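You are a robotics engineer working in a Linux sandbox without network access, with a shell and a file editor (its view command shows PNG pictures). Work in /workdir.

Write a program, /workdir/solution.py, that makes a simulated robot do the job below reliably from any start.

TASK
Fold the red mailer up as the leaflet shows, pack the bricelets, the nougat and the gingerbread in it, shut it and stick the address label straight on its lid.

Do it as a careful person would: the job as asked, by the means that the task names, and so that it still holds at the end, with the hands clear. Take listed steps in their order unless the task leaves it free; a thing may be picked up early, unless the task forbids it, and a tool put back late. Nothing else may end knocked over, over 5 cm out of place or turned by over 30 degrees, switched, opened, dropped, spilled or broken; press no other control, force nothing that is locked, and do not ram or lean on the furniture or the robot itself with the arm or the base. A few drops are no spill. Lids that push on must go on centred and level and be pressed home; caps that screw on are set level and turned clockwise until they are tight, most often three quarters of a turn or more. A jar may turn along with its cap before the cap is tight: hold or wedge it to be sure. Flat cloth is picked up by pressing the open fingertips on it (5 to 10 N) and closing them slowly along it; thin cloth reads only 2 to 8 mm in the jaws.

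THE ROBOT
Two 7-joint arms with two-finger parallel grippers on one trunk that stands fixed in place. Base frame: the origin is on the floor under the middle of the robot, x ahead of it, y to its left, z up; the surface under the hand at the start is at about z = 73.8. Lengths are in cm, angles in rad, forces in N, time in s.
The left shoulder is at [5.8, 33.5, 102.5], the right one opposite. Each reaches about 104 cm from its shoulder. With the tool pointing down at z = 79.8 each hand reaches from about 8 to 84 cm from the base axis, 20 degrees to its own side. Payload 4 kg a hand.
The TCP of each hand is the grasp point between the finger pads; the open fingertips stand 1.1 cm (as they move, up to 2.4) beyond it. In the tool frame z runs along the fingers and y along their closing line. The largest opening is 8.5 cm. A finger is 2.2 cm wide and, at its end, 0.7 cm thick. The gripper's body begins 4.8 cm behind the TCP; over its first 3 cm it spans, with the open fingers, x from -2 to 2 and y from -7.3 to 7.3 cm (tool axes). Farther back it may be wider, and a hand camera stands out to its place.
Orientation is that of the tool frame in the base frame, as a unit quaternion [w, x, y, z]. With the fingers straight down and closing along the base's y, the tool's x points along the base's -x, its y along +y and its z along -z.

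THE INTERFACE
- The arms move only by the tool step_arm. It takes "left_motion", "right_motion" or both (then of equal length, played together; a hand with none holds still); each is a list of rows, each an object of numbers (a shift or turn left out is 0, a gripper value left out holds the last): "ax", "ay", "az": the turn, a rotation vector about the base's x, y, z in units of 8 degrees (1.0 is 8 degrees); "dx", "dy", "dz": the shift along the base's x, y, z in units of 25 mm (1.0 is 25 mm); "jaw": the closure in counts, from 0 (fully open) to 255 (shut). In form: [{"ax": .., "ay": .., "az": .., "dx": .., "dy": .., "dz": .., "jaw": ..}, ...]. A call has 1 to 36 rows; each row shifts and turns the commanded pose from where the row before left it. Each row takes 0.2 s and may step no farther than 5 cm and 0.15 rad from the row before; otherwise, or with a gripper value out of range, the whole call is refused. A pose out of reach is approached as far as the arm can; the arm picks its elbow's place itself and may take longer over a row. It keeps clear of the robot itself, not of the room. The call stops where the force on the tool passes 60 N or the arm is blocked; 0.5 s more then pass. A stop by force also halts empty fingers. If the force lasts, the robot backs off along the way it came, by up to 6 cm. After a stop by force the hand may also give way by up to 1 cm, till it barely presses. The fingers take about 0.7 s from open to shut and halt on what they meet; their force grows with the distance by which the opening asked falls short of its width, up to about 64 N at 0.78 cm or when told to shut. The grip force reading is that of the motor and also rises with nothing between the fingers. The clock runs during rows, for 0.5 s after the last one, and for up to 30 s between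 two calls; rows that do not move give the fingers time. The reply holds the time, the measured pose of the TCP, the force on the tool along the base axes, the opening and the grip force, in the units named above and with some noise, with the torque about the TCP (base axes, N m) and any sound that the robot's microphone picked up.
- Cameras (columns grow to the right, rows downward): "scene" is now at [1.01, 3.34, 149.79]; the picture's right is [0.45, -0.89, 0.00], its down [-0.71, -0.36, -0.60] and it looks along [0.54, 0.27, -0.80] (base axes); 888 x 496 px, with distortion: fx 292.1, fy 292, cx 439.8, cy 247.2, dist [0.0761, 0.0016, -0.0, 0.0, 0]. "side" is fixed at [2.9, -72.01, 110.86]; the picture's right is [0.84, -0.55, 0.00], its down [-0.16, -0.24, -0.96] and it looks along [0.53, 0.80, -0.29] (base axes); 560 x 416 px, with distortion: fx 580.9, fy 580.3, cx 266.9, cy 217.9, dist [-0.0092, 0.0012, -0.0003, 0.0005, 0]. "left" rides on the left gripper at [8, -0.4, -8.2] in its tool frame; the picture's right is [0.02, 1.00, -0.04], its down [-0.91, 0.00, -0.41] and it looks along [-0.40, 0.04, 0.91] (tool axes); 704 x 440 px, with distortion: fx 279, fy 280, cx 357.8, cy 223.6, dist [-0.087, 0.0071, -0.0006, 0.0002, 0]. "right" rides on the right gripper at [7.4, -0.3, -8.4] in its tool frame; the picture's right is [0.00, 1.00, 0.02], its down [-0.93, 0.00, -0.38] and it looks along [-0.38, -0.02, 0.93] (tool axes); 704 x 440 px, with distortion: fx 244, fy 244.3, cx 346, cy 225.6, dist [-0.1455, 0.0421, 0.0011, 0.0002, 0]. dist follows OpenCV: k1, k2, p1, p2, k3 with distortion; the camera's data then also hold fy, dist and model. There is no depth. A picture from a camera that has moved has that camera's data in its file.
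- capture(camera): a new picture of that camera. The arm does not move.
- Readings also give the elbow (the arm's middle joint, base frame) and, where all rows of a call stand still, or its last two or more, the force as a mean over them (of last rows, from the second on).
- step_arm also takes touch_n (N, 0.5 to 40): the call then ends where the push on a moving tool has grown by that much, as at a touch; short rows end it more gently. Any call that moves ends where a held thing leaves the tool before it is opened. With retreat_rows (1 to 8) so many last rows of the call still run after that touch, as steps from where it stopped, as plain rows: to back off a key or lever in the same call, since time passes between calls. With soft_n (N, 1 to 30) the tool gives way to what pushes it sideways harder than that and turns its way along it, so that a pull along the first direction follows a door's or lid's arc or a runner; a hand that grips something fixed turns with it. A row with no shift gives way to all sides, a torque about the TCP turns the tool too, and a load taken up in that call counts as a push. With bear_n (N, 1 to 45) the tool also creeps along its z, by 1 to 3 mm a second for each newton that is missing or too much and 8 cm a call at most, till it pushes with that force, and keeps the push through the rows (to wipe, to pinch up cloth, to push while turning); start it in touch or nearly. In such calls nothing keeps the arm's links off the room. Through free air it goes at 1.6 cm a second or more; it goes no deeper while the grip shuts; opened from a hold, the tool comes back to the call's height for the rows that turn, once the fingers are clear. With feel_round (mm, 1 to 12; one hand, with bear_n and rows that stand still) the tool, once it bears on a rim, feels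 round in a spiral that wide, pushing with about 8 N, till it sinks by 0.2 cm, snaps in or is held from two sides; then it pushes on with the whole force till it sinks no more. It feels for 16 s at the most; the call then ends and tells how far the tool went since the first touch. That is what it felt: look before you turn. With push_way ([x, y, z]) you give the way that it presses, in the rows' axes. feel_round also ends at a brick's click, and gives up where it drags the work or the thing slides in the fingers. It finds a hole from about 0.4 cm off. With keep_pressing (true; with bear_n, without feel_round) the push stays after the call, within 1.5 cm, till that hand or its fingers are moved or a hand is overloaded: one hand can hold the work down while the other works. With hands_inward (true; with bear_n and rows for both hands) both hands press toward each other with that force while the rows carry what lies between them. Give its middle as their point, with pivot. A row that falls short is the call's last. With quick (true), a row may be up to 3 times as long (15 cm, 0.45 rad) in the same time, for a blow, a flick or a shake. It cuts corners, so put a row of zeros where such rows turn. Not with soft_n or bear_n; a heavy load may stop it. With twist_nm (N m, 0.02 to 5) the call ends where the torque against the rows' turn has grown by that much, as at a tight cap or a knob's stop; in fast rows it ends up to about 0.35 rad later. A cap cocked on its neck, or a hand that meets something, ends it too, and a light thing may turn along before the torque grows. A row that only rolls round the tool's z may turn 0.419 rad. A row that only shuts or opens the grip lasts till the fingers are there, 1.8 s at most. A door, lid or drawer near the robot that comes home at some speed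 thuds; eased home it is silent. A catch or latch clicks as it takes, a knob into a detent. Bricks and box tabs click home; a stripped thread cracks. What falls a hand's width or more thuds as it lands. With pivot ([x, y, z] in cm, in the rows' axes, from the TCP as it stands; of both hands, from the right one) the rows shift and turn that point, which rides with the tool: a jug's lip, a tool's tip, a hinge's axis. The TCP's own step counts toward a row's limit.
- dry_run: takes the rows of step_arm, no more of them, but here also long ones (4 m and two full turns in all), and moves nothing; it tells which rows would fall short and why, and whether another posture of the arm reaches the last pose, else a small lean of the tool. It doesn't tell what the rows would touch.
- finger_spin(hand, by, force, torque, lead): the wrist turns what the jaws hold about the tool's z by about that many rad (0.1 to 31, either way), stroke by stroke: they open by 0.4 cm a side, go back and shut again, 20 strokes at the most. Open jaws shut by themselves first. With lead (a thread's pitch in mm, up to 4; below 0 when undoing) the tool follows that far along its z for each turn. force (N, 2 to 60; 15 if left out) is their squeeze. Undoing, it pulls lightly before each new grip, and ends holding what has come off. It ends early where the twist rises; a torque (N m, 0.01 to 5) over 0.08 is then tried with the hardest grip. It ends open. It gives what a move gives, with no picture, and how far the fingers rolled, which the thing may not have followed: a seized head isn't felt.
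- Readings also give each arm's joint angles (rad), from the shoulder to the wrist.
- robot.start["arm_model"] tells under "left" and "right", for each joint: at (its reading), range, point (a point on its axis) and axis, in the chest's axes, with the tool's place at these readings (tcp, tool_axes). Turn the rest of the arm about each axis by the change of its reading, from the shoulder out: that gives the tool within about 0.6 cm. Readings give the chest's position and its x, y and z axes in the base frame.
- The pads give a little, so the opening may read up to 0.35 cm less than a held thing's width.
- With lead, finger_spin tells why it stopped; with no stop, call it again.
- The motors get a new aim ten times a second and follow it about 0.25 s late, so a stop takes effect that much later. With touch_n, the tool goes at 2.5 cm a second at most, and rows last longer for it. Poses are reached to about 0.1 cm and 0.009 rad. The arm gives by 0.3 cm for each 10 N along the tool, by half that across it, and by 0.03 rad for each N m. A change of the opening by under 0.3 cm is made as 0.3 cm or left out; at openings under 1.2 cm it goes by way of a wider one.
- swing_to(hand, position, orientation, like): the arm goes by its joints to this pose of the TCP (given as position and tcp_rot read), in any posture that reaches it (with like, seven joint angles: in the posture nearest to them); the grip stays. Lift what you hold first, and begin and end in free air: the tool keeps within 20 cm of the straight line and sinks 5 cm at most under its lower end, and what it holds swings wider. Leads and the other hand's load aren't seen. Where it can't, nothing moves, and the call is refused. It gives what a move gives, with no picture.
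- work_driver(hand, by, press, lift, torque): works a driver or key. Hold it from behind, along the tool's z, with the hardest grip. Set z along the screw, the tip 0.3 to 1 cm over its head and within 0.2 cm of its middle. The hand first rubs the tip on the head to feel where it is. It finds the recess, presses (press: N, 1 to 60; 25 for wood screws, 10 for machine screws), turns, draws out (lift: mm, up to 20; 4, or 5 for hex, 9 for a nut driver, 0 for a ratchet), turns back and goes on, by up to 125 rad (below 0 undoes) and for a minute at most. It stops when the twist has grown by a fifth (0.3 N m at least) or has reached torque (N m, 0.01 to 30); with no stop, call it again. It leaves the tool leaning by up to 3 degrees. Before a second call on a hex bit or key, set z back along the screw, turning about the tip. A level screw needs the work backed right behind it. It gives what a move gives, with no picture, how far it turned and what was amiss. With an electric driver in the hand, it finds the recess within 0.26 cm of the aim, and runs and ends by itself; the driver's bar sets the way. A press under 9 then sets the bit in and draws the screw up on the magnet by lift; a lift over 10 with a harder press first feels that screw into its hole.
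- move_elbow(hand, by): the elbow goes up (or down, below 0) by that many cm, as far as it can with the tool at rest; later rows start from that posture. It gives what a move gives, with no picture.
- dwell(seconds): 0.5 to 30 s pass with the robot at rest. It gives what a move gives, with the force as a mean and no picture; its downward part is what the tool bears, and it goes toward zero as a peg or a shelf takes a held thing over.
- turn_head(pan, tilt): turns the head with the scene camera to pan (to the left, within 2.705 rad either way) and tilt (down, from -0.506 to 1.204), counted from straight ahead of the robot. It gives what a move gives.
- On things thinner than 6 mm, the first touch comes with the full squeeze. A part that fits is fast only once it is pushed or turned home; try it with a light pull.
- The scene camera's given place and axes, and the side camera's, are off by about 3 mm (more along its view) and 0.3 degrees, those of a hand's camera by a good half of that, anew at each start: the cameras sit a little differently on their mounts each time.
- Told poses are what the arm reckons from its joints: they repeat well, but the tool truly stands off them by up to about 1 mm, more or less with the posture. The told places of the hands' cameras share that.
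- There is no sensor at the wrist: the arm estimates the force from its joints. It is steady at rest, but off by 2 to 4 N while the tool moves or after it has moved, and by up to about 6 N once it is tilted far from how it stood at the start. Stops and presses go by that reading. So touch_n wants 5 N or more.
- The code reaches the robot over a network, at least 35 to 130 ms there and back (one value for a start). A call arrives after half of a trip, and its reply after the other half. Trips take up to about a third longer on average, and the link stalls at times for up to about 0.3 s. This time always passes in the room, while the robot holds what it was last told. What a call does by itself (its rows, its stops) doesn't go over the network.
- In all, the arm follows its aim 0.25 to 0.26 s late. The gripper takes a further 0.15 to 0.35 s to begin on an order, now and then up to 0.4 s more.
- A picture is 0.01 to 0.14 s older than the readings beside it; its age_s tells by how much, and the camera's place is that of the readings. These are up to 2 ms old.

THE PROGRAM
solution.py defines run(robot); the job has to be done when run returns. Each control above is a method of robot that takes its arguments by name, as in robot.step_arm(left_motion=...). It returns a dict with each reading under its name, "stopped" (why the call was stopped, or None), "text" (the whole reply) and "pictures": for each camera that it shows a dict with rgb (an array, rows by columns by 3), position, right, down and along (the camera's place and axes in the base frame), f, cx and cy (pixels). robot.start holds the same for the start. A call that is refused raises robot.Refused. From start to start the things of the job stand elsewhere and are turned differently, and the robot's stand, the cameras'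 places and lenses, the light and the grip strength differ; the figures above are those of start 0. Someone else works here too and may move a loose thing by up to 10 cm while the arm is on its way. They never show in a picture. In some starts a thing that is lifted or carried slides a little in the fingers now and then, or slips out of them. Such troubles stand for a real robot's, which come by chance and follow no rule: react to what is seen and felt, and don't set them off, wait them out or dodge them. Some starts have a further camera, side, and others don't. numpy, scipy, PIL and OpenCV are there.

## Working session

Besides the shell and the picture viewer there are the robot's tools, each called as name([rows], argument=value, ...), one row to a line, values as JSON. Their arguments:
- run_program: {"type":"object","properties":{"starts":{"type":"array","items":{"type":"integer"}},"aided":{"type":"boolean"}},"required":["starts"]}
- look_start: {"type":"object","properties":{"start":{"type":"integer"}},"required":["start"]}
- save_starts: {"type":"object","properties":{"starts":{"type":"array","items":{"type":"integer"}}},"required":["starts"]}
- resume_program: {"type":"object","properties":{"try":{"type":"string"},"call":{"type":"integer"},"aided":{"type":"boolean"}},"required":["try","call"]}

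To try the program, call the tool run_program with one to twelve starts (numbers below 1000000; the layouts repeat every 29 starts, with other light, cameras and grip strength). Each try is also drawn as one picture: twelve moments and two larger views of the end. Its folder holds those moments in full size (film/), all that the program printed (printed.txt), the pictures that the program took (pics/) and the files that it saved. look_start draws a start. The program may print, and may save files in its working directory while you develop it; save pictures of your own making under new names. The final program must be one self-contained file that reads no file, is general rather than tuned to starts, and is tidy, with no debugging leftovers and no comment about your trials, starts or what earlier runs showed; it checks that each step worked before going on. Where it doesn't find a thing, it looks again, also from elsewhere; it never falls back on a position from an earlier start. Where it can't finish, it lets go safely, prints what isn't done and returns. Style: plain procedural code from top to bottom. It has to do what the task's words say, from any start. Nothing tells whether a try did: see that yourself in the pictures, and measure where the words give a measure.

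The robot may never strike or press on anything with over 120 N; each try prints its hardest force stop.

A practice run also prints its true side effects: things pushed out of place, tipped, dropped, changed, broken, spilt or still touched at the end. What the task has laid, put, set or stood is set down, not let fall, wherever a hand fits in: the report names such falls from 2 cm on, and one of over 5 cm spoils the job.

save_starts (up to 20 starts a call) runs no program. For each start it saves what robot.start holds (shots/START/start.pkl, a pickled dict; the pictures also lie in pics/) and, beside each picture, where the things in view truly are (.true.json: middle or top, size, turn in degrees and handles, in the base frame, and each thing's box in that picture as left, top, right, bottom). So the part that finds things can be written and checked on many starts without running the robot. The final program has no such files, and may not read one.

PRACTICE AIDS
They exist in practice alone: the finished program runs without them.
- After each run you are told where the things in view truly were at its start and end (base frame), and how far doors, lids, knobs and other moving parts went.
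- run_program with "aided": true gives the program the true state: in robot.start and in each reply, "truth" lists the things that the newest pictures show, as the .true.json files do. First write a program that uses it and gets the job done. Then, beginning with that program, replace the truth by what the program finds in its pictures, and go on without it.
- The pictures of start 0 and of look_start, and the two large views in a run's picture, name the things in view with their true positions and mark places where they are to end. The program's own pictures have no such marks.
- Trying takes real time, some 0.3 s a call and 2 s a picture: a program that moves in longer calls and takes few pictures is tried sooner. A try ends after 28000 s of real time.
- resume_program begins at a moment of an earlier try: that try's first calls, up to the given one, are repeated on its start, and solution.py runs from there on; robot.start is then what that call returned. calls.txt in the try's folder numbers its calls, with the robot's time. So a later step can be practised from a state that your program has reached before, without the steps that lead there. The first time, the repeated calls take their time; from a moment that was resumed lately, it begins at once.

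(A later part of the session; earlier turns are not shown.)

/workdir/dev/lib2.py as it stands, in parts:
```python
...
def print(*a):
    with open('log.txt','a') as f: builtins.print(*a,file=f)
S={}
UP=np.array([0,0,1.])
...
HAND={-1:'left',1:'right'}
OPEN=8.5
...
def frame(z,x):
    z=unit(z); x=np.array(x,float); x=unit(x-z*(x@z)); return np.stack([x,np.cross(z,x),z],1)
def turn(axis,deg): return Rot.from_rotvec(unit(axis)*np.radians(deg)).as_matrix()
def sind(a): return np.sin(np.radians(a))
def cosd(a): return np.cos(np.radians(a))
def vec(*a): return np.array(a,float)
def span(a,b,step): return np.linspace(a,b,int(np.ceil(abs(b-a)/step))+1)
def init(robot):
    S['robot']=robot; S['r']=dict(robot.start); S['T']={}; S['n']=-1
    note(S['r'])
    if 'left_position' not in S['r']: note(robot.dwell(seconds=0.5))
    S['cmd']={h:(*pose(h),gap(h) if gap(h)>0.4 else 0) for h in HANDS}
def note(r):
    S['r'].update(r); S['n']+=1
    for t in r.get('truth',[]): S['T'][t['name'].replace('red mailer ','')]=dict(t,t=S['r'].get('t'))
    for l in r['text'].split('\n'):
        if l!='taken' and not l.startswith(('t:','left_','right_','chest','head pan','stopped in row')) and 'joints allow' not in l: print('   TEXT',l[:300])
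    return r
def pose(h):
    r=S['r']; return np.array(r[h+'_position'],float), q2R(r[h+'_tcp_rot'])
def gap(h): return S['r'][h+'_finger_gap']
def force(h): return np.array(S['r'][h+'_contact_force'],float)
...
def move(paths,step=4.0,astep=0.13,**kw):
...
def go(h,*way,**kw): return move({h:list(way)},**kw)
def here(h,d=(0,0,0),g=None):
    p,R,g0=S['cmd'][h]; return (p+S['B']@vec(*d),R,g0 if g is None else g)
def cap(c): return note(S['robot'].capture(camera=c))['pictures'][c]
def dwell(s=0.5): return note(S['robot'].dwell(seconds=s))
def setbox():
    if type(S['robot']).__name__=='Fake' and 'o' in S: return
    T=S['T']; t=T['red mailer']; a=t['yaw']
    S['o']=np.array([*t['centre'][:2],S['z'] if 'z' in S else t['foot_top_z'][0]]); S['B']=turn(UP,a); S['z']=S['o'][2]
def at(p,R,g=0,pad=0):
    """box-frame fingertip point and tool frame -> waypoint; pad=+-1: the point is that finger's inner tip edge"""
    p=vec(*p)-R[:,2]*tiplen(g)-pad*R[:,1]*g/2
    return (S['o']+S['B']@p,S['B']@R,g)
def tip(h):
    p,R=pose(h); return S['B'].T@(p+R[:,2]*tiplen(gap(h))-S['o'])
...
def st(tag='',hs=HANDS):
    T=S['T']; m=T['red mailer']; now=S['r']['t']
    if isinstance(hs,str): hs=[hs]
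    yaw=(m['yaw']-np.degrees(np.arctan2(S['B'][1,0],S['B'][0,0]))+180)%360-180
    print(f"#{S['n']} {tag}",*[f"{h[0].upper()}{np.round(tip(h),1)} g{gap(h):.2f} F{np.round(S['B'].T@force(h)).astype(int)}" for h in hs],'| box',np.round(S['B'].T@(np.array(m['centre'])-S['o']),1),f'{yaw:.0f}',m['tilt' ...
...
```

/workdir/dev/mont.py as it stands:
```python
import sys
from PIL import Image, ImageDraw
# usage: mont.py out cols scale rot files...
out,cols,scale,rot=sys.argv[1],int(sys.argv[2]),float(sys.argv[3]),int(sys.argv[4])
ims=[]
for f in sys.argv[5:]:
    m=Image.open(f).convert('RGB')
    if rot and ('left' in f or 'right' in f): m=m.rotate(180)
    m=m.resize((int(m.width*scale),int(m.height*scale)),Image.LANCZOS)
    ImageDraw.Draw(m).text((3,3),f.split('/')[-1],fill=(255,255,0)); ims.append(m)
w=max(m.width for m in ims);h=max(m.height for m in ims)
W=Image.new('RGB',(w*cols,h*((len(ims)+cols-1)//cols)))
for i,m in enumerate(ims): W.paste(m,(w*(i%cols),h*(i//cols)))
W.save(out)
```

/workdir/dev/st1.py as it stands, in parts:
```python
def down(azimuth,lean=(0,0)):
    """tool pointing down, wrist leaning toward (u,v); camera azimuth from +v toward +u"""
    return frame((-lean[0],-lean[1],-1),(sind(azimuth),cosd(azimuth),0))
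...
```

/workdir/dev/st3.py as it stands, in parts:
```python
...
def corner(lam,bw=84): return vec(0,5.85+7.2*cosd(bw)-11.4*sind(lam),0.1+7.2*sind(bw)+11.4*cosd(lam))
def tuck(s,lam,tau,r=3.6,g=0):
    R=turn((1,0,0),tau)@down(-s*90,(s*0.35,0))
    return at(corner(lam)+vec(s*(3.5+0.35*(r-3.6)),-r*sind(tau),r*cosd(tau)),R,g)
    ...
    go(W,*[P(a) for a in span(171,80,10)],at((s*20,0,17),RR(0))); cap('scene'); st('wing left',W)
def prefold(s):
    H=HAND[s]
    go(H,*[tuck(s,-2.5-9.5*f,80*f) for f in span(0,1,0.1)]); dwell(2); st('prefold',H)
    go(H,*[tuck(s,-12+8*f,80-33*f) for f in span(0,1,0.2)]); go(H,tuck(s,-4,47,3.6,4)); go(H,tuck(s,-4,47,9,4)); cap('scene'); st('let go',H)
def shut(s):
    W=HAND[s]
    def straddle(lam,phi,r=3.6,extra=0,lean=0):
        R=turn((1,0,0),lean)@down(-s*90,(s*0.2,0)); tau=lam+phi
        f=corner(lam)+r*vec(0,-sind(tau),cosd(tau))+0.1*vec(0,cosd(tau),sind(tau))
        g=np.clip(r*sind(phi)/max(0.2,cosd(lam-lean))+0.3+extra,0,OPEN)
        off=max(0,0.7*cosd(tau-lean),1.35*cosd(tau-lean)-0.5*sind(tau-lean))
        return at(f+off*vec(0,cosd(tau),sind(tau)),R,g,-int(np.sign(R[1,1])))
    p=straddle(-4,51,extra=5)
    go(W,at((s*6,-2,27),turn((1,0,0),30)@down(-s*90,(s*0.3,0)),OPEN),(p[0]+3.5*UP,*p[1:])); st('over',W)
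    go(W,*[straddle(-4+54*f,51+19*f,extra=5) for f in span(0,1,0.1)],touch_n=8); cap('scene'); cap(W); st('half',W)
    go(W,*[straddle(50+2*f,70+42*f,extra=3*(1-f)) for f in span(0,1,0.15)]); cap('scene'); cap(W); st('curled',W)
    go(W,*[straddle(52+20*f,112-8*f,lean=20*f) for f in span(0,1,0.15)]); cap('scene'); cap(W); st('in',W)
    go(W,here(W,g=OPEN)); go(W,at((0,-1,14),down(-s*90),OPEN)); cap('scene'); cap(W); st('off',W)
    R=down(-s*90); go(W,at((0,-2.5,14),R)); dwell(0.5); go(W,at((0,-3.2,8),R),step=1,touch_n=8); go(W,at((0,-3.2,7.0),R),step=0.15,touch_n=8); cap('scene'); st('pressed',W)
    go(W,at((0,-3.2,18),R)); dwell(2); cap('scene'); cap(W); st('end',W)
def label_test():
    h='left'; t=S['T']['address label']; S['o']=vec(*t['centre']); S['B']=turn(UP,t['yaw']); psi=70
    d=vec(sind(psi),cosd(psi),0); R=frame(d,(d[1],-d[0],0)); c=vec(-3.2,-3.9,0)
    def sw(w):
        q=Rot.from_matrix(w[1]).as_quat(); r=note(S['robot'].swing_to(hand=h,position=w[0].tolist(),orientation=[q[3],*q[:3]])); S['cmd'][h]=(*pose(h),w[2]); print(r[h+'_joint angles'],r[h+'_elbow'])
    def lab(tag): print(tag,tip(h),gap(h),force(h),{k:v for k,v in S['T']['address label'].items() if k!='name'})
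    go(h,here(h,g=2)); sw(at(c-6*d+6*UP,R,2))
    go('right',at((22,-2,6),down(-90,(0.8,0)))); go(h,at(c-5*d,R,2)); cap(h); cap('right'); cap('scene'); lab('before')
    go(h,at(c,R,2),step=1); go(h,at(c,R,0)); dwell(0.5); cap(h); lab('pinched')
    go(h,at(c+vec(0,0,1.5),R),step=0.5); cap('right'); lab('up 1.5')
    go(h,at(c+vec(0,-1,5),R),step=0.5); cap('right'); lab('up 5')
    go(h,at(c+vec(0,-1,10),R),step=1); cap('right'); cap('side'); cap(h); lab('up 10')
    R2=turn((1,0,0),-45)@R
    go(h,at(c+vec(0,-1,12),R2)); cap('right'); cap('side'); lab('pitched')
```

run_program(starts=[5], aided=true)

```text
start 5: the program ran to its end; ended at 33 s after 23 calls; force stops 0; side effects: gp label is still touched; picture: runs/030_start5/film.png
truly, at the start (base frame, cm): red mailer middle [45.9, 5.7, 73.5], turned -64.0 degrees; bricelets middle [44.4, -33.2, 74.3], turned 59.0 degrees; red mailer inside top [46.3, 5.9, 73.6], turned -64.0 degrees; nougat middle [54.7, -27.4, 74.2], turned -74.0 degrees; gingerbread middle [63.7, -30.4, 74.2], turned -114.0 degrees; address label middle [51.4, 39.2, 81.0], turned -88.0 degrees; red mailer right inner wall middle [55.1, -12.7, 73.5], turned to 0.0 degrees (shut 90.0, open 0.0); red mailer left back ear middle [49.0, 20.4, 73.5], turned to 0.0 degrees (shut 90.0, open 0.0); red mailer right wall top middle [53.4, -9.3, 73.5], turned to 0.0 degrees (shut 90.0, open 0.0); red mailer left lid wing middle [57.8, 24.2, 73.5], turned to 0.0 degrees (shut 90.0, open 0.0); red mailer left outer wall middle [40.1, 17.3, 73.5], turned to -0.0 degrees (shut 90.0, open 0.0); red mailer back wall middle [54.4, 10.0, 73.5], turned to -0.0 degrees (shut 90.0, open 0.0); red mailer left wall top middle [38.4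, 20.8, 73.5], turned to 0.0 degrees (shut 90.0, open 0.0); red mailer lid middle [62.7, 14.1, 73.5], turned to 0.0 degrees (shut 90.0, open 0.0); label feeder middle [55.1, 39.4, 77.2], turned -88.0 degrees; red mailer left inner wall middle [36.8, 24.1, 73.5], turned to 0.0 degrees (shut 90.0, open 0.0)
truly, at the end (base frame, cm): red mailer middle [45.9, 5.7, 73.5], turned -64.0 degrees; bricelets middle [44.4, -33.2, 74.3], turned 59.0 degrees; red mailer inside top [46.3, 5.9, 73.6], turned -64.0 degrees; nougat middle [54.7, -27.4, 74.2], turned -74.0 degrees; gingerbread middle [63.7, -30.4, 74.2], turned -114.0 degrees; address label middle [48.6, 39.2, 89.9], turned -94.0 degrees; red mailer left back ear middle [49.0, 20.4, 73.5], turned to 0.0 degrees (shut 90.0, open 0.0); red mailer back wall middle [54.4, 10.0, 73.5], turned to -0.0 degrees (shut 90.0, open 0.0); red mailer left outer wall middle [40.1, 17.3, 73.5], turned to -0.0 degrees (shut 90.0, open 0.0); red mailer left lid wing middle [57.8, 24.2, 73.5], turned to 0.0 degrees (shut 90.0, open 0.0); label feeder middle [55.1, 39.4, 77.2], turned -88.0 degrees; red mailer lid middle [62.7, 14.1, 73.5], turned to 0.0 degrees (shut 90.0, open 0.0); red mailer left wall top middle [38.4, 20.8, 73.5], turned to 0.0 degrees (shut 90.0, open 0.0); red mailer left inner wall middle [36.8, 24.1, 73.5], turned to 0.0 degrees (shut 90.0, open 0.0); red mailer left front ear middle [32.4, 12.1, 73.5], turned to -0.0 degrees (shut 90.0, open 0.0); red mailer right back ear middle [59.4, -0.6, 73.5], turned to 0.0 degrees (shut 90.0, open 0.0)
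truly, parts that move: red mailer right inner wall turns from 90 (shut) to 0 (open) degrees: 0 at the start, 0 to 0 on the way, 0 at the end; red mailer left back ear turns from 90 (shut) to 0 (open) degrees: 0 at the start, 0 to 0 on the way, 0 at the end; red mailer right wall top turns from 90 (shut) to 0 (open) degrees: 0 at the start, 0 to 0 on the way, 0 at the end; red mailer left lid wing turns from 90 (shut) to 0 (open) degrees: 0 at the start, 0 to 0 on the way, 0 at the end; red mailer left outer wall turns from 90 (shut) to 0 (open) degrees: -0 at the start, -0 to -0 on the way, -0 at the end; red mailer back wall turns from 90 (shut) to 0 (open) degrees: -0 at the start, -0 to -0 on the way, -0 at the end; red mailer left wall top turns from 90 (shut) to 0 (open) degrees: 0 at the start, 0 to 0 on the way, 0 at the end; red mailer lid turns from 90 (shut) to 0 (open) degrees: 0 at the start, 0 to 0 on the way, 0 at the end
```

```bash
cd /workdir; cut -c1-260 $(dev/L)/log.txt; ls $(dev/L)/pics | grep png
```

```text
[-1.248, 1.299, -0.351, 1.452, -0.749, 1.627, -2.091] [18.29, 71.59, 114.01]
before [-7.9  -5.56 -0.02] 1.99 [4.2 4.5 1.1] {'centre': [51.4, 39.2, 81.0], 'size': [10.0, 9.1, 0.0], 'yaw': -88.0, 'tilt': 0, 'foot_top_z': [80.9, 81.0], 't': 20.8}
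pinched [-3.24 -3.96 -0.04] 0.05 [3.7 4.4 0.7] {'centre': [51.4, 39.2, 81.0], 'size': [10.0, 9.1, 0.0], 'yaw': -88.0, 'tilt': 1, 'foot_top_z': [80.9, 81.1], 't': 25.3}
up 1.5 [-3.22 -3.91  1.53] 0.05 [5.  4.1 1.3] {'centre': [51.3, 39.2, 82.0], 'size': [10.0, 9.1, 0.0], 'yaw': -89.0, 'tilt': 12, 'foot_top_z': [80.9, 83.1], 't': 26.6}
up 5 [-3.23 -4.89  5.08] 0.05 [ 4.9  4.5 -1.3] {'centre': [50.1, 39.3, 84.9], 'size': [10.0, 9.1, 0.0], 'yaw': -92.0, 'tilt': 22, 'foot_top_z': [82.8, 87.1], 't': 28.9}
up 10 [-3.33 -4.89 10.01] 0.05 [ 3.2  4.7 -2.1] {'centre': [50.0, 39.3, 89.8], 'size': [10.0, 9.1, 0.0], 'yaw': -92.0, 'tilt': 23, 'foot_top_z': [87.6, 92.1], 't': 30.5}
pitched [-3.25 -4.91 12.02] 0.05 [3.9 2.3 1.2] {'centre': [48.6, 39.1, 89.9], 'size': [10.0, 9.1, 0.0], 'yaw': -94.0, 'tilt': 55, 'foot_top_z': [85.9, 93.9], 't': 32.8}
000_left.png
000_right.png
000_scene.png
000_side.png
001_scene.png
007_left.png
008_right.png
010_scene.png
014_left.png
017_right.png
019_right.png
021_right.png
022_side.png
023_left.png
026_right.png
027_side.png
```

resume_program(try="029_start5", call=130, aided=true)

```text
start 5: the program ran to its end; ended at 383 s after 96 calls; force stops 0; side effects: none; picture: runs/031_start5/film.png
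truly, at the start (base frame, cm): red mailer middle [45.9, 5.7, 73.5], turned -64.0 degrees; bricelets middle [44.4, -33.2, 74.3], turned 59.0 degrees; red mailer inside top [46.3, 5.9, 73.6], turned -64.0 degrees; nougat middle [54.7, -27.4, 74.2], turned -74.0 degrees; gingerbread middle [63.7, -30.4, 74.2], turned -114.0 degrees; address label middle [51.4, 39.2, 81.0], turned -88.0 degrees; red mailer right inner wall middle [55.1, -12.7, 73.5], turned to 0.0 degrees (shut 90.0, open 0.0); red mailer left back ear middle [49.0, 20.4, 73.5], turned to 0.0 degrees (shut 90.0, open 0.0); red mailer right wall top middle [53.4, -9.3, 73.5], turned to 0.0 degrees (shut 90.0, open 0.0); red mailer left lid wing middle [57.8, 24.2, 73.5], turned to 0.0 degrees (shut 90.0, open 0.0); red mailer left outer wall middle [40.1, 17.3, 73.5], turned to -0.0 degrees (shut 90.0, open 0.0); red mailer back wall middle [54.4, 10.0, 73.5], turned to -0.0 degrees (shut 90.0, open 0.0); red mailer left wall top middle [38.4, 20.8, 73.5], turned to 0.0 degrees (shut 90.0, open 0.0); red mailer lid middle [62.7, 14.1, 73.5], turned to 0.0 degrees (shut 90.0, open 0.0); label feeder middle [55.1, 39.4, 77.2], turned -88.0 degrees; red mailer left inner wall middle [36.8, 24.1, 73.5], turned to 0.0 degrees (shut 90.0, open 0.0)
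truly, at the end (base frame, cm): red mailer middle [61.3, 1.7, 73.5], turned -108.0 degrees; bricelets middle [61.5, 1.5, 76.0], turned 72.0 degrees; red mailer inside top [61.7, 1.5, 73.6], turned -108.0 degrees; nougat middle [61.5, 1.5, 74.4], turned -108.0 degrees; gingerbread middle [61.5, 1.6, 77.6], turned -108.0 degrees; address label middle [51.4, 39.2, 81.0], turned -88.0 degrees; red mailer tuck flap middle [55.0, 3.7, 88.0], turned to 31.7 degrees (shut 90.0, open 0.0); red mailer lid middle [62.4, 1.3, 84.2], turned to 52.2 degrees (shut 90.0, open 0.0); red mailer right lid wing middle [58.3, -6.0, 82.1], turned to 95.7 degrees (shut 90.0, open 0.0); red mailer left lid wing middle [63.3, 9.6, 82.1], turned to 97.0 degrees (shut 90.0, open 0.0); red mailer right wall top middle [58.5, -7.0, 80.8], turned to 80.7 degrees (shut 90.0, open 0.0); red mailer front wall middle [55.3, 3.6, 77.1], turned to 83.4 degrees (shut 90.0, open 0.0); red mailer left wall top middle [64.1, 10.3, 80.8], turned to 81.8 degrees (shut 90.0, open 0.0); red mailer right front ear middle [55.0, -5.9, 77.3], turned to 89.8 degrees (shut 90.0, open 0.0); red mailer right outer wall middle [58.4, -7.2, 77.2], turned to 89.7 degrees (shut 90.0, open 0.0); red mailer left front ear middle [60.6, 11.4, 77.3], turned to 89.9 degrees (shut 90.0, open 0.0)
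truly, parts that move: red mailer right inner wall turns from 90 (shut) to 0 (open) degrees: 0 at the start, 0 to 107.1 on the way, 98.7 at the end; red mailer left back ear turns from 90 (shut) to 0 (open) degrees: 0 at the start, 0 to 89.6 on the way, 89.5 at the end; red mailer right wall top turns from 90 (shut) to 0 (open) degrees: 0 at the start, 0 to 97.7 on the way, 80.7 at the end; red mailer left lid wing turns from 90 (shut) to 0 (open) degrees: 0 at the start, 0 to 170.1 on the way, 97 at the end; red mailer left outer wall turns from 90 (shut) to 0 (open) degrees: -0 at the start, -0 to 89.7 on the way, 89.7 at the end; red mailer back wall turns from 90 (shut) to 0 (open) degrees: -0 at the start, -0 to 91.1 on the way, 91.1 at the end; red mailer left wall top turns from 90 (shut) to 0 (open) degrees: 0 at the start, 0 to 81.8 on the way, 81.8 at the end; red mailer lid turns from 90 (shut) to 0 (open) degrees: 0 at the start, 0 to 86.7 on the way, 52.2 at the end
```

```bash
cd /workdir; cut -c1-260 $(dev/L)/log.txt | sed 's/[lr][bf]e=90 //g;s/[lr]iw=9. //g;s/[lr]ow=90 //g;s/[lr]wt=8.//g'
```

```text
#4 let go L[-24.   -3.   17.9] g0.00 F[-1  1  0] R[21.9 -2.  13.9] g0.00 F[ 0  0 -1] | box [0.1 0.6 0. ] -2 0  
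nougat 3.9 3.89 8.3 [0.3 0.1 0.9]
3.89 9.2 [ 0.4 -0.1 -1.5]
#14 in R[-0.1  0.2  1. ] g3.89 F[ 1 -1  0] | box [0. 0. 0.] 0 0 bw=85 fw=83 row=90
#17 out R[-0.1 -2.  12. ] g4.61 F[ 0  1 -1] | box [0. 0. 0.] 0 0 bw=85 fw=83  lid=3 
[0.09 0.2  0.95] -92.0 0
bricelets 5.2 5.11 15.7 [0.3 0.5 1.3]
5.11 16.2 [ 0.3 -0.5 -2.6]
#28 in R[-0.1  0.2  2.5] g5.11 F[0 1 0] | box [0. 0. 0.] 0 0 bw=85 fw=83  
#31 out R[-0.2 -2.1 11.9] g5.95 F[ 1  1 -2] | box [0. 0. 0.] 0 0 bw=85 fw=83  lid=3 
[-0.01  0.2   2.55] 88.0 0
gingerbread 5.5 5.47 18.1 [-0.2  1.1  0.6]
5.47 18.3 [ 1.7  0.1 -1.7]
#42 in R[-0.2  0.2  4.2] g5.47 F[1 0 0] | box [0. 0. 0.] 0 0 bw=85 fw=83  lid=3 
#45 out R[-0.2 -2.1 11.9] g6.19 F[ 1  1 -1] | box [0. 0. 0.] 0 0 bw=85 fw=83  lid=3 
[-0.01  0.2   4.15] -92.0 0
#52 tuck held L[-12.2  10.1  13.7] g0.00 F[-1  2  0] R[ 3.4  7.1 22.2] g0.19 F[-1  0 -1] | box [-0.   0.1  0.1] 0 0 bw=85  lid=2 tf=2
#54 wing L[-4.3  4.9 13.7] g0.00 F[0 2 1] | box [-0.1  0.2  0.1] 0 0 bw=85 llw=169  lid=3 tf=2
#56 wing left L[-20.    0.1  16.9] g0.00 F[-2  1  2] | box [-0.1  0.3  0.1] 0 0 llw=97  lid=4 
#58 swap L[-20.    0.   16.9] g0.00 F[-1  1  1] R[22.  2. 26.] g0.00 F[-1  0  0] | box [-0.1  0.3  0. ] 0 0 llw=97  lid=4
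#63 tuck held L[-3.7  7.2 22.3] g0.19 F[-1  1  1] R[12.  10.  13.8] g0.00 F[0 0 0] | box [0. 0. 0.] 0 0 bw=84 llw=97 lid=3  tf=3
#65 wing R[ 4.2  4.9 13.8] g0.00 F[ 0 -4 -1] | box [0. 0. 0.] 0 0 bw=84 llw=97 lid=4 rlw=167  tf=3
#67 wing left R[20.1 -0.1 17.1] g0.00 F[0 1 0] | box [0.  0.  0.1] 0 0 llw=97  lid=4 rlw=96  tf=2
#69 prefold L[-3.7  5.4 19.4] g0.19 F[-1  3  5] | box [0.1 4.3 0. ] 0 0 llw=97  lid=13 rlw=96  tf=72
#73 let go L[-5.5  0.9 24.7] g4.01 F[-1  3  1] | box [0.2 4.5 0. ] 0 0 llw=97  lid=6 rlw=96  tf=35
#74 over L[-0.1  9.4 25.1] g8.21 F[-1  2  1] | box [0. 0. 0.] 0 0 bw=91 llw=97 lid=6 rlw=96  tf=35
#77 half L[-0.1 -1.  12.9] g8.52 F[-1  2  1] | box [0.2 0.6 0. ] -1 0 bw=91 fw=84 llw=97  lid=56 rlw=96  tf=54
#80 curled L[-0.1 -0.5 10.9] g5.81 F[-3  1  3] | box [1.9 3.5 0. ] -16 0 bw=91 fw=84 llw=97  lid=65 rlw=96  tf=48
#83 in L[-0.1 -1.6  8.2] g5.81 F[-2  2  2] | box [1.9 3.7 0. ] -16 0 fw=84 llw=97  lid=79 rlw=96  tf=48
#87 off L[-0.2 -0.9 14. ] g8.47 F[0 3 0] | box [1.9 3.7 0. ] -16 0 bw=91 fw=84 llw=97  lid=52 rlw=96  tf=41
   stopped: stopped in row 7 (left hand): the force on the tool changed by as much as was asked; the commanded pose now li
#92 pressed L[-0.1 -3.1  7.6] g0.00 F[-1  0  3] | box [1.9 3.7 0. ] -16 0 fw=83 llw=97  lid=87 rlw=96  tf=28
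#96 end L[ 0.  -3.2 18. ] g0.00 F[-2  2  2] | box [1.9 3.7 0. ] -16 0 fw=83 llw=97  lid=52 rlw=96  tf=32
```

```bash
cd /workdir
P=runs/030_start5/pics; python3 dev/mont.py v/m.png 3 0.75 0 $P/007_left.png $P/014_left.png $P/023_left.png $P/019_right.png $P/021_right.png $P/026_right.png $P/022_side.png $P/027_side.png $P/010_scene.png
```

```text
(no output)
```

View /workdir/v/m.png

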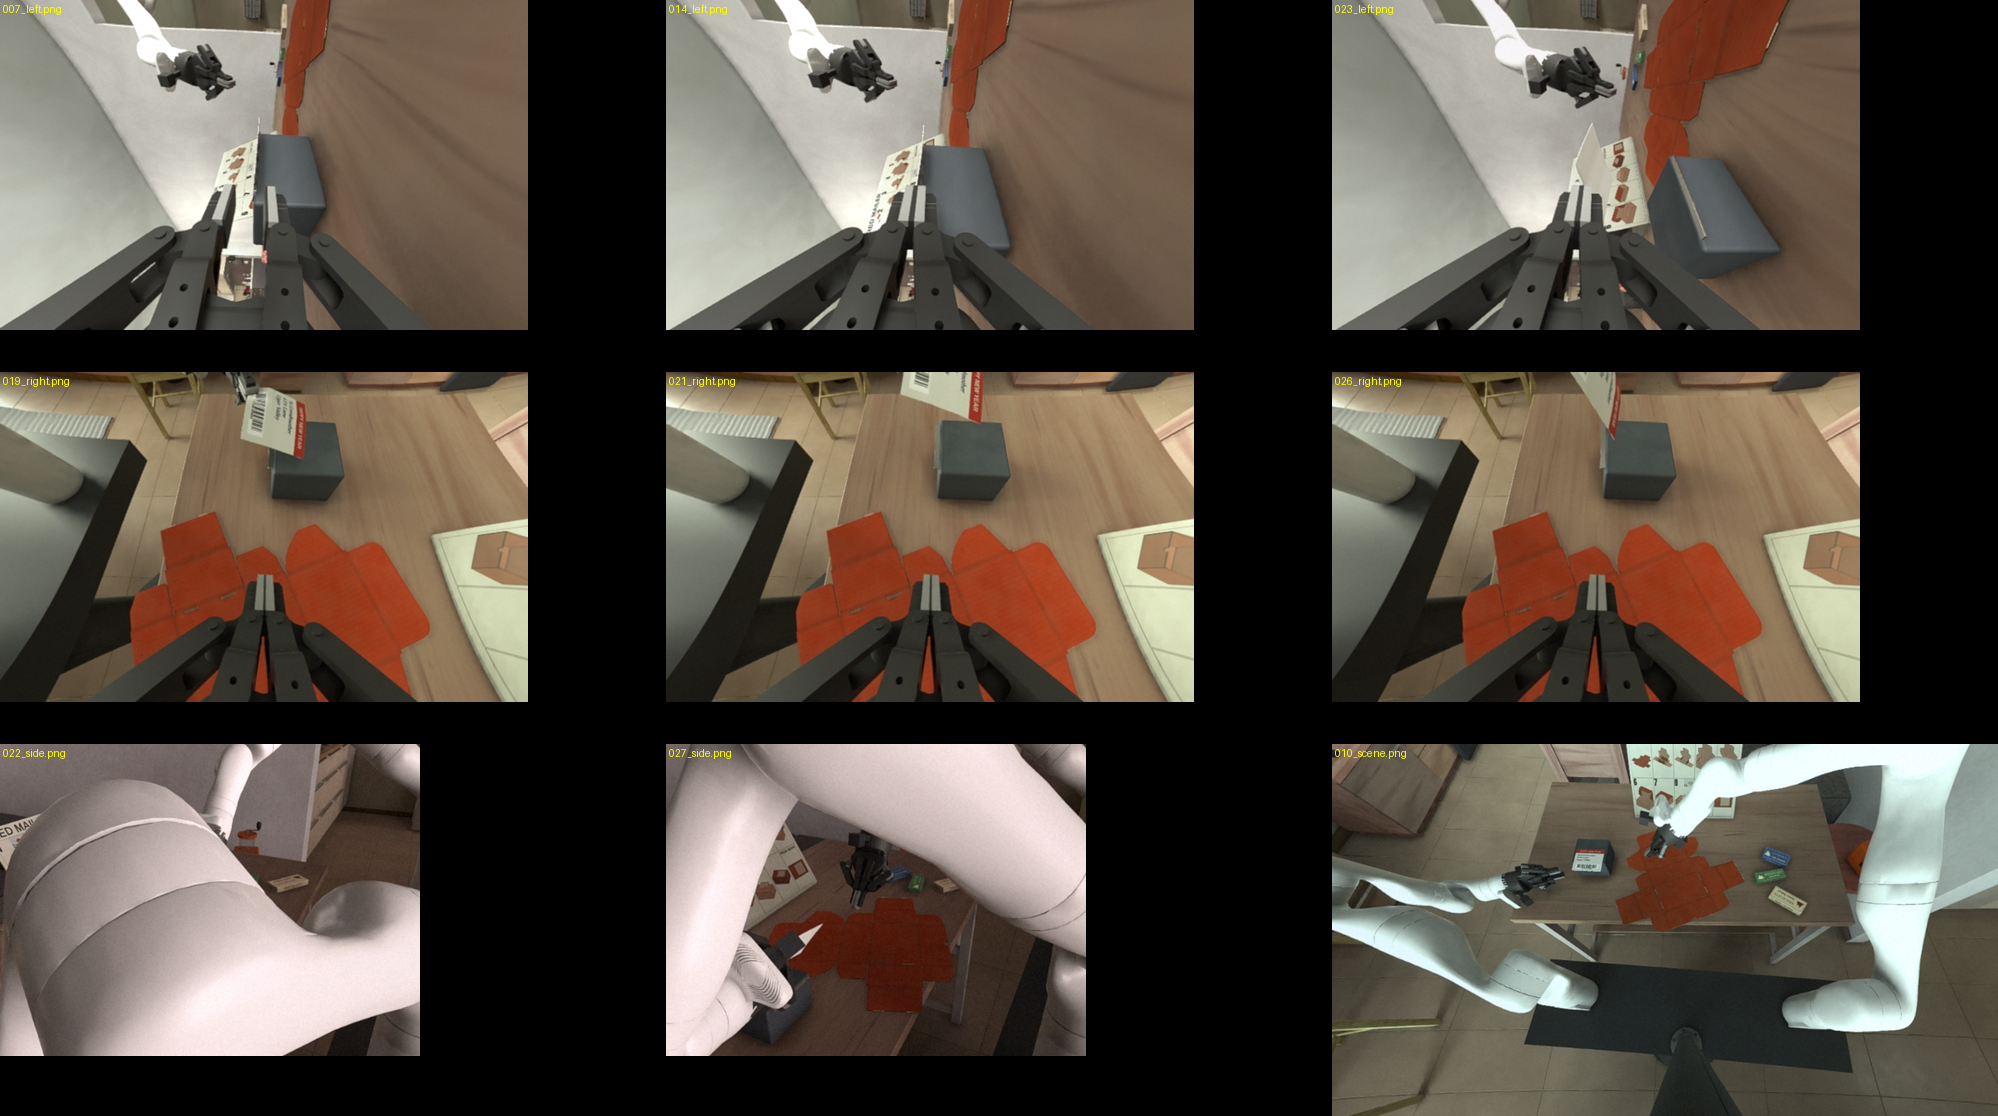

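```bash
cd /workdir && python3 - <<'EOF'
s=open('dev/st3.py').read()
a=s.index("def prefold"); 
s=s[:a]+'''def prefold(s):
    H,B=HAND[s],HAND[-s]; R=down(180); u=-s*9.08
    go(B,at((-s*16,-4,14),R,3),at((u,-3.6,10),R,3),at((u,-3.6,5.3),R,3)); go(B,at((u,-3.6,5.3),R,0)); st('side held',B)
    go(H,*[tuck(s,-2.5-17.5*f,75*f) for f in span(0,1,0.1)]); dwell(3); st('prefold',H)
    go(H,*[tuck(s,-20+16*f,75-25*f) for f in span(0,1,0.2)]); go(H,tuck(s,-4,50,3.6,4)); go(H,tuck(s,-4,50,9,4)); st('let go',H)
    go(B,at((u,-3.6,5.3),R,3)); go(B,at((u,-3.6,10),R,3),at((-s*20,-3,12),R,3)); cap('scene'); st('side free',B)
def shut(s):
    W,B=HAND[s],HAND[-s]; G=5
    def on(lam,phi,r=3.8,off=0):
        tau=lam+phi; R=turn((1,0,0),np.interp(tau,[100,165],[0,25]))@down(180); n=vec(0,cosd(tau),sind(tau))
        f=corner(lam,88)+r*vec(0,-sind(tau),cosd(tau))+(0.1+off)*n
        return at(f+1.1*R[:,0]+n*max(0,-2.2*R[:,0]@n),R,G)
    p=on(-4,54,off=2)
    RB=down(0,(-s*0.15,0.1))
    move({W:[at((s*8,-5,27),down(180,(s*0.3,-0.3)),G),p],B:[at((-s*24,4,14),down(s*90),OPEN),at((-s*24,12,12),down(0),OPEN)]}); st('over',W)
    go(W,*[on(-4+54*f,54+12*f) for f in span(0,1,0.1)],touch_n=8); cap('scene'); st('half',W)
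    go(B,at((-s*18,11,6),RB,OPEN),at((0,10.5,5),RB,OPEN)); go(B,at((0,7.2,5),RB,OPEN),step=1); st('backed')
    for a,b in ((0,0.5),(0.5,1)):
        go(W,*[on(50+2*f,66+46*f) for f in span(a,b,0.12)]); cap(W); st('curled')
    go(W,*[on(52+16*f,112-6*f) for f in span(0,1,0.2)]); cap(W); st('in',W)
    go(W,*[on(68,106-26*f) for f in span(0,1,0.2)]); go(W,at((0,-7,15),down(180,(0,-0.4)),G)); cap('scene'); cap(W); st('off',W)
    R=down(180,(0,-0.25)); go(W,at((0,-3.5,14),R,G),at((0,-4,9),R,G),step=1,touch_n=10); st('down',W); go(W,at((0,-4,7.0),R,G),step=0.3,touch_n=12); cap('scene'); st('pressed',W)
    move({W:[at((0,-5,12),R,G),at((s*15,-5,20),R,G)],B:[at((0,11,8),RB,OPEN),at((-s*16,12,18),RB,OPEN)]}); dwell(2); cap('scene'); cap(W); st('end',W)
def label():
    h='left'; box=S['o'],S['B']; t=S['T']['address label']; S['o']=vec(*t['centre']); S['B']=turn(UP,t['yaw']); psi=62
    d=vec(sind(psi),cosd(psi),0); R=frame(d,(d[1],-d[0],0)); c=vec(-2.8,-3.9,0)
    def sw(w):
        q=Rot.from_matrix(w[1]).as_quat(); r=note(S['robot'].swing_to(hand=h,position=w[0].tolist(),orientation=[q[3],*q[:3]])); S['cmd'][h]=(*pose(h),w[2]); print(r[h+'_joint angles'],r[h+'_elbow'])
    def lab(tag):
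        t=S['T']['address label']; print('#',S['n'],tag,tip(h),gap(h),force(h),'R',tip('right'),force('right'),'label',S['B'].T@(vec(*t['centre'])-S['o']),t['yaw'],t['tilt'],np.array(t['foot_top_z'])-S['o'][2],'box',S['T']['red mailer']['centre'],S['T']['red mailer']['yaw'])
    go(h,here(h,g=2)); sw(at(c-6*d+8*UP,R,2))
    go(h,at(c-5*d,R,2)); go(h,at(c,R,2),step=1); go(h,at(c,R,0)); lab('pinched')
    go(h,at(c+vec(0,-0.3,2),R),at(c+vec(0,-1,9),R),step=1); lab('up')
    S['o'],S['B']=box; R=turn((1,0,0),-20)@R; u=2-2.8
    RR=down(-90,(0.3,0))
    move({h:[at((u,-2.2,16),R)],'right':[at((14,2,20),RR)]}); cap('right'); cap('scene'); lab('above')
    go(h,at((u,-2.2,12.8),R),step=0.5); cap('right'); lab('touch')
    go(h,at((u,-2.2,12.3),R),step=0.5); lab('touch 2')
    go(h,at((u,-2.2,14.5),R),step=0.5); lab('lifted again')
    go(h,at((u,-2.2,12.3),R),step=0.5); cap('right'); lab('touch 3')
    RR=down(0,(0,0.2))
    go('right',at((10,7,16),RR,5),at((2,3.6,11),RR,5)); go('right',at((2,3.2,7),RR,5),step=0.4,touch_n=7); cap('scene'); lab('pressed')
    go(h,here(h,g=1.8)); lab('opened'); cap(h)
    go(h,here(h,-2*R[:,2]),step=0.3); lab('drawn 2'); cap(h)
    go(h,here(h,-3*R[:,2]),step=0.5); lab('drawn 5'); cap(h)
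    go(h,here(h,(-8,-2,5))); go('right',at((2,3.6,11),RR,5)); cap('scene'); lab('left')
    RR=down(0)
    for v in (1,-1.5,-3.7):
        go('right',at((2,v,9),RR,5)); go('right',at((2,v,7),RR,5),step=0.4,touch_n=7); go('right',at((2,v,9),RR,5)); lab('dab')
    go('right',at((6,-4,22),RR,5)); cap('right'); cap('scene'); lab('end'); st('end')
'''
open('dev/st3.py','w').write(s)
EOF
cat > dev/run.py <<'EOF'
def run(robot):
    init(robot); cap('scene'); S['z']=73.45; setbox(); S['pivot']=9.4
    fake=type(robot).__name__=='Fake'
    if fake: S['o']=vec(52.2,3.8,73.45); S['B']=turn(UP,-90); go('right',at((20,0,17),down(180,(0.45,0)))); go('left',tuck(-1,-2.5,0))
    prefold(-1); setbox(); shut(-1); setbox()
    if not fake and S['T']['lid']['now']>75: label()
EOF
dev/B lib2.py st1.py st2.py st3.py run.py; python3 dev/fake.py 5
```

```text
FAKE call 6 arms close 1.8 row 13
FAKE call 8 arms close 1.9 row 3
FAKE call 9 arms close 1.9 row 0
```

resume_program(try="031_start5", call=197, aided=true)

```text
start 5: the program ran to its end; ended at 400 s after 33 calls; force stops 0; side effects: none; picture: runs/032_start5/film.png
truly, at the start (base frame, cm): red mailer middle [45.9, 5.7, 73.5], turned -64.0 degrees; bricelets middle [44.4, -33.2, 74.3], turned 59.0 degrees; red mailer inside top [46.3, 5.9, 73.6], turned -64.0 degrees; nougat middle [54.7, -27.4, 74.2], turned -74.0 degrees; gingerbread middle [63.7, -30.4, 74.2], turned -114.0 degrees; address label middle [51.4, 39.2, 81.0], turned -88.0 degrees; red mailer right inner wall middle [55.1, -12.7, 73.5], turned to 0.0 degrees (shut 90.0, open 0.0); red mailer left back ear middle [49.0, 20.4, 73.5], turned to 0.0 degrees (shut 90.0, open 0.0); red mailer right wall top middle [53.4, -9.3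, 73.5], turned to 0.0 degrees (shut 90.0, open 0.0); red mailer left lid wing middle [57.8, 24.2, 73.5], turned to 0.0 degrees (shut 90.0, open 0.0); red mailer left outer wall middle [40.1, 17.3, 73.5], turned to -0.0 degrees (shut 90.0, open 0.0); red mailer back wall middle [54.4, 10.0, 73.5], turned to -0.0 degrees (shut 90.0, open 0.0); red mailer left wall top middle [38.4, 20.8, 73.5], turned to 0.0 degrees (shut 90.0, open 0.0); red mailer lid middle [62.7, 14.1, 73.5], turned to 0.0 degrees (shut 90.0, open 0.0); label feeder middle [55.1, 39.4, 77.2], turned -88.0 degrees; red mailer left inner wall middle [36.8, 24.1, 73.5], turned to 0.0 degrees (shut 90.0, open 0.0)
truly, at the end (base frame, cm): red mailer middle [54.0, 4.0, 73.5], turned -91.0 degrees; bricelets middle [54.2, 4.0, 76.0], turned 88.0 degrees; nougat middle [54.2, 3.9, 74.4], turned -92.0 degrees; gingerbread middle [54.2, 4.0, 77.6], turned -92.0 degrees; address label middle [51.4, 39.2, 81.0], turned -88.0 degrees; red mailer left lid wing middle [55.5, 12.1, 85.2], turned to 97.0 degrees (shut 90.0, open 0.0); red mailer right lid wing middle [55.1, -4.4, 85.2], turned to 93.1 degrees (shut 90.0, open 0.0); red mailer tuck flap middle [52.6, 4.1, 91.8], turned to 64.2 degrees (shut 90.0, open 0.0); red mailer left wall top middle [54.3, 13.1, 80.8], turned to 81.6 degrees (shut 90.0, open 0.0); red mailer right wall top middle [53.8, -5.1, 80.8], turned to 80.1 degrees (shut 90.0, open 0.0); red mailer lid middle [57.9, 3.9, 86.1], turned to 20.8 degrees (shut 90.0, open 0.0); red mailer left front ear middle [50.6, 13.2, 77.3], turned to 89.9 degrees (shut 90.0, open 0.0); red mailer left outer wall middle [54.3, 13.4, 77.2], turned to 89.7 degrees (shut 90.0, open 0.0); red mailer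 left inner wall middle [54.2, 12.9, 77.3], turned to 97.7 degrees (shut 90.0, open 0.0); red mailer right outer wall middle [53.8, -5.3, 77.2], turned to 89.7 degrees (shut 90.0, open 0.0); red mailer right inner wall middle [53.8, -4.8, 77.3], turned to 99.2 degrees (shut 90.0, open 0.0)
truly, parts that move: red mailer right inner wall turns from 90 (shut) to 0 (open) degrees: 0 at the start, 0 to 101.7 on the way, 99.2 at the end; red mailer left back ear turns from 90 (shut) to 0 (open) degrees: 0 at the start, 0 to 89.5 on the way, 89.5 at the end; red mailer right wall top turns from 90 (shut) to 0 (open) degrees: 0 at the start, 0 to 81 on the way, 80.1 at the end; red mailer left lid wing turns from 90 (shut) to 0 (open) degrees: 0 at the start, 0 to 170.1 on the way, 97 at the end; red mailer left outer wall turns from 90 (shut) to 0 (open) degrees: -0 at the start, -0 to 89.7 on the way, 89.7 at the end; red mailer back wall turns from 90 (shut) to 0 (open) degrees: -0 at the start, -0 to 91.1 on the way, 89.9 at the end; red mailer left wall top turns from 90 (shut) to 0 (open) degrees: 0 at the start, 0 to 81.8 on the way, 81.6 at the end; red mailer lid turns from 90 (shut) to 0 (open) degrees: 0 at the start, -5.6 to 42.2 on the way, 20.8 at the end
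```

```bash
cd /workdir; cut -c1-260 $(dev/L)/log.txt | sed 's/[lr][bf]e=90 //g;s/[lr]iw=9. //g;s/[lr]ow=90 //g;s/[lr]wt=8.//g'
```

```text
#3 side held R[ 9.  -3.4  5.4] g0.65 F[ 0 -1  4] | box [-0.   0.2  0.5] 0 3 fw=84 llw=97 lid=11 rlw=94 
#5 prefold L[-3.6  7.2 19.3] g0.19 F[-4  4  7] | box [0.2 0.4 0.5] -1 4 fw=84 llw=97 lid=-6 riw=101 rlw=93  tf=92
#8 let go L[-5.2  0.6 24.4] g4.01 F[-1  6  0] | box [-0.1  0.1  0.5] 0 4 bw=84 fw=84 llw=97 riw=102 rlw=93 rwt=79 tf=52
#11 side free R[19.8 -2.8 11.9] g3.05 F[0 0 1] | box [-0.1  0.4  0. ] 1 0 llw=97  riw=100 rlw=93 rwt=79 tf=51
#12 over L[-0.   5.1 23.8] g4.99 F[0 2 1] | box [0. 0. 0.] 0 0 bw=84 llw=97  riw=100 rlw=93 rwt=79 tf=51
#14 half L[-0.  -7.2 12.9] g4.99 F[-1  2  2] | box [0. 0. 0.] 0 0 fw=84 llw=97  lid=39 rlw=93  tf=85
#16 backed L[-0.  -7.2 12.9] g4.99 F[0 2 2] R[-0.1  7.4  4.9] g8.52 F[-1  1  0] | box [0. 0. 0.] 0 0 bw=91 fw=84 llw=97 lid=39  tf=85
#18 curled L[ 0.  -6.4 11.2] g4.99 F[-3  3  2] R[-0.1  7.4  4.9] g8.52 F[0 1 0] | box [0.1 0.4 0. ] 0 0 bw=91 fw=84 llw=97  lid=42 rlw=93 tf=96
#20 curled L[ 0.  -5.  10.2] g4.99 F[-1  2  1] R[-0.1  7.4  4.9] g8.52 F[0 1 0] | box [0.1 0.4 0. ] 0 0 bw=91 fw=84 llw=97  lid=42 rlw=93 tf=112
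#22 in L[-0.  -5.9  7.4] g4.99 F[0 3 4] | box [0.1 0.4 0. ] 0 0 bw=91 fw=84 llw=97  lid=23 tf=61
#26 off L[-0. -7. 15.] g4.99 F[-1  3  0] | box [0.1 0.4 0. ] 0 0 bw=91 llw=97  lid=23 rlw=93  tf=61
#27 down L[ 0.  -4.   8.9] g4.99 F[-1  2  2] | box [0.2 0.4 0. ] 0 0 bw=91 fw=83 llw=97  lid=26 rlw=93  tf=108
#29 pressed L[ 0.1 -4.1  6.9] g4.99 F[-2 -3  2] | box [0.2 0.5 0. ] 0 0 bw=90 fw=83 llw=97  lid=36 rlw=93  tf=113
#33 end L[-14.9  -5.   19.9] g4.99 F[-2  3  2] | box [0.2 0.4 0. ] 0 0 llw=97  lid=21 rlw=93  tf=64
```

```bash
cd /workdir && P=$(dev/L)/pics; ls $P | grep png | tr '\n' ' '; F=($(ls $P/*left.png)); python3 dev/mont.py v/m.png 2 1.0 1 ${F[0]} ${F[1]} ${F[2]} ${F[3]}
```

```text
240_scene.png 241_scene.png 252_scene.png 255_scene.png 259_left.png 261_left.png 263_left.png 266_scene.png 267_left.png 270_scene.png 273_scene.png 274_left.png 
```

View /workdir/v/m.png

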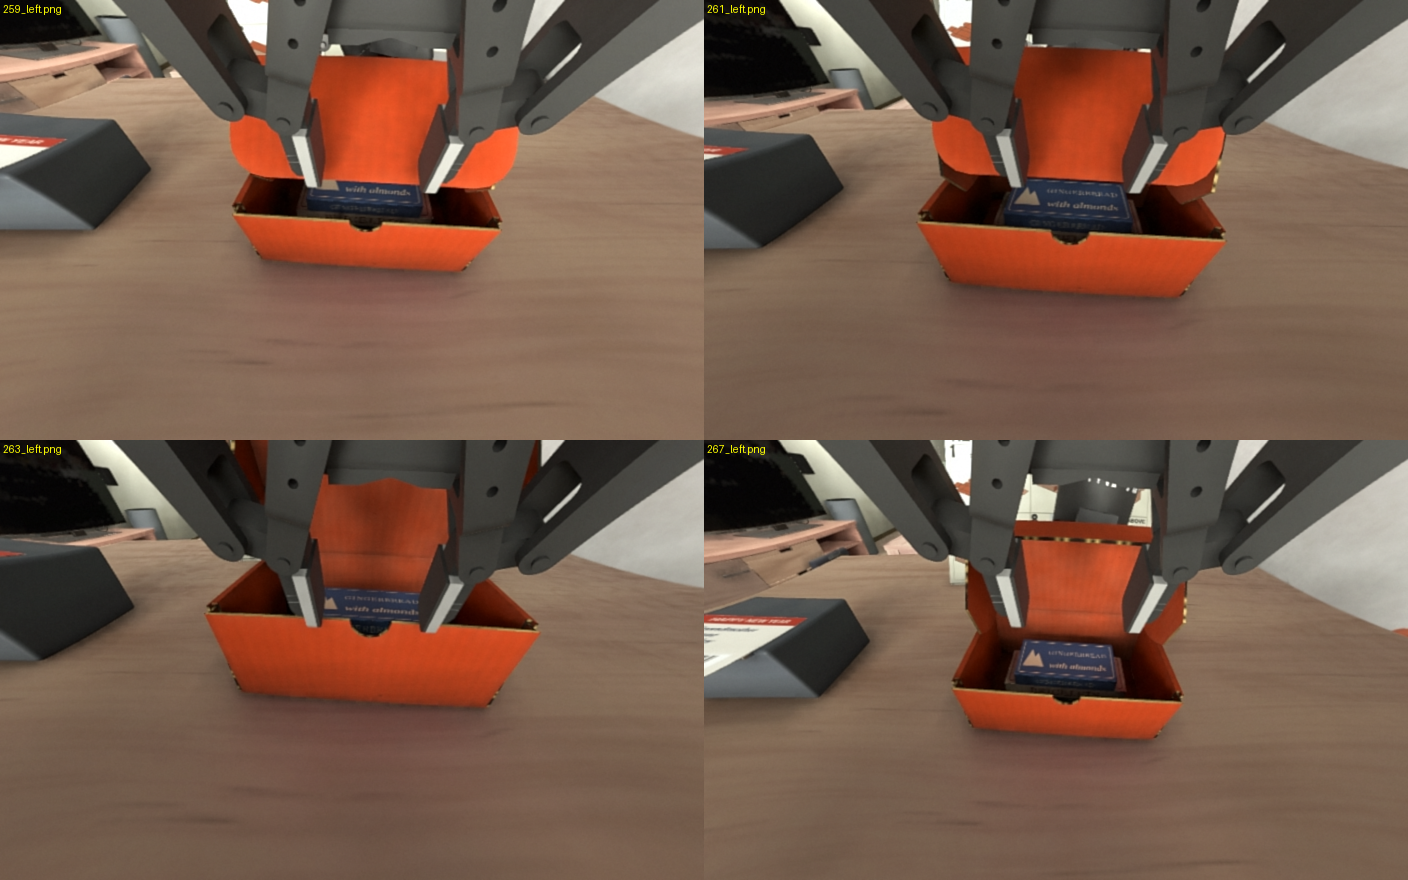

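```bash
cd /workdir
python3 - <<'EOF'
s=open('dev/st3.py').read()
s=s.replace("H,B=HAND[s],HAND[-s]; R=down(180); u=-s*9.08","H,B=HAND[s],HAND[-s]; R=down(180,(0,-0.25)); u=-s*9.08").replace("at((u,-3.6,10),R,3)","at((u,-4.5,10),R,3)")
a=s.index("def shut"); b=s.index("def label()")
s=s[:a]+'''def shut(s):
    W,B=HAND[s],HAND[-s]
    def tool(beta): return turn((1,0,0),beta)@down(s*90,(s*0.4,0))
    def straddle(lam,phi,r,beta,g=None,off=0):
        R=tool(beta); tau=lam+phi; n=vec(0,cosd(tau),sind(tau))
        f=corner(lam,88)+r*vec(0,-sind(tau),cosd(tau))+n*(0.1+off+max(0,0.7*sind(tau-beta+180),0.7*-cosd(tau-beta+180),1.35*cosd(tau-beta)-0.5*sind(tau-beta)))
        g=g or min(OPEN,r*sind(phi)/cosd(lam-beta)+0.2)
        return at(f+vec(s*1.8,-0.4*sind(beta),0.4*cosd(beta)),R,g,-int(np.sign(R[1,1])))
    def rear(lam,l,beta,g):
        R=tool(beta); f=corner(lam,88)+(11.4-l)*vec(0,sind(lam),-cosd(lam))+0.1*vec(0,cosd(lam),sind(lam))
        return at(f+vec(s*1.8,-0.4*sind(beta),0.4*cosd(beta)),R,g,int(np.sign(R[1,1])))
    RB=down(0,(-s*0.15,0.1))
    move({W:[at((s*8,-3,28),down(180,(s*0.4,-0.3)),OPEN),straddle(-4,51,2.5,0,OPEN,5)],B:[at((-s*24,4,14),down(s*90),OPEN),at((-s*24,12,12),down(0),OPEN)]}); st('over',W)
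    go(W,*[straddle(-4+54*f,54+12*f,2.0+0.8*f,0,OPEN) for f in span(0,1,0.1)]); cap(W); st('half',W)
    go(B,at((-s*18,11,6),RB,OPEN),at((0,10.5,5),RB,OPEN)); go(B,at((0,7.0,5),RB,OPEN),step=1); st('backed')
    for a,b in ((0,0.5),(0.5,1)):
        go(W,*[straddle(50+2*f,66+44*f,2.8+0.8*f,17*f) for f in span(a,b,0.12)]); cap(W); st('curled')
    go(W,*[straddle(52+16*f,110-6*f,3.6-0.4*f,17+10*f) for f in span(0,1,0.2)]); cap(W); st('in',W)
    go(W,rear(69,8.1,15,4.6),rear(70,8.1,0,6.5),rear(72,8.1,0,OPEN),step=0.5,astep=0.06); cap(W); st('off',W)
    go(W,*[rear(x,8.1,0,OPEN) for x in span(72,93,2)],touch_n=10); cap('scene'); st('pressed',W)
    move({W:[here(W,(0,0,4)),at((s*12,-5,18),down(180),OPEN)],B:[at((0,11,8),RB,OPEN),at((-s*16,12,18),RB,OPEN)]}); dwell(2); cap('scene'); cap(W); st('end',W)
'''+s[b:]
open('dev/st3.py','w').write(s)
EOF
dev/B lib2.py st1.py st2.py st3.py run.py; python3 dev/fake.py 5
```

```text
FAKE call 18 arms close 1.5 row 7
FAKE call 19 arms close 0.6 row 3
FAKE call 20 arms close 2.0 row 1
FAKE call 22 arms close 2.0 row 5
FAKE call 24 arms close 2.0 row 0
FAKE call 26 arms close 1.7 row 10
FAKE call 28 arms close 1.7 row 0
```

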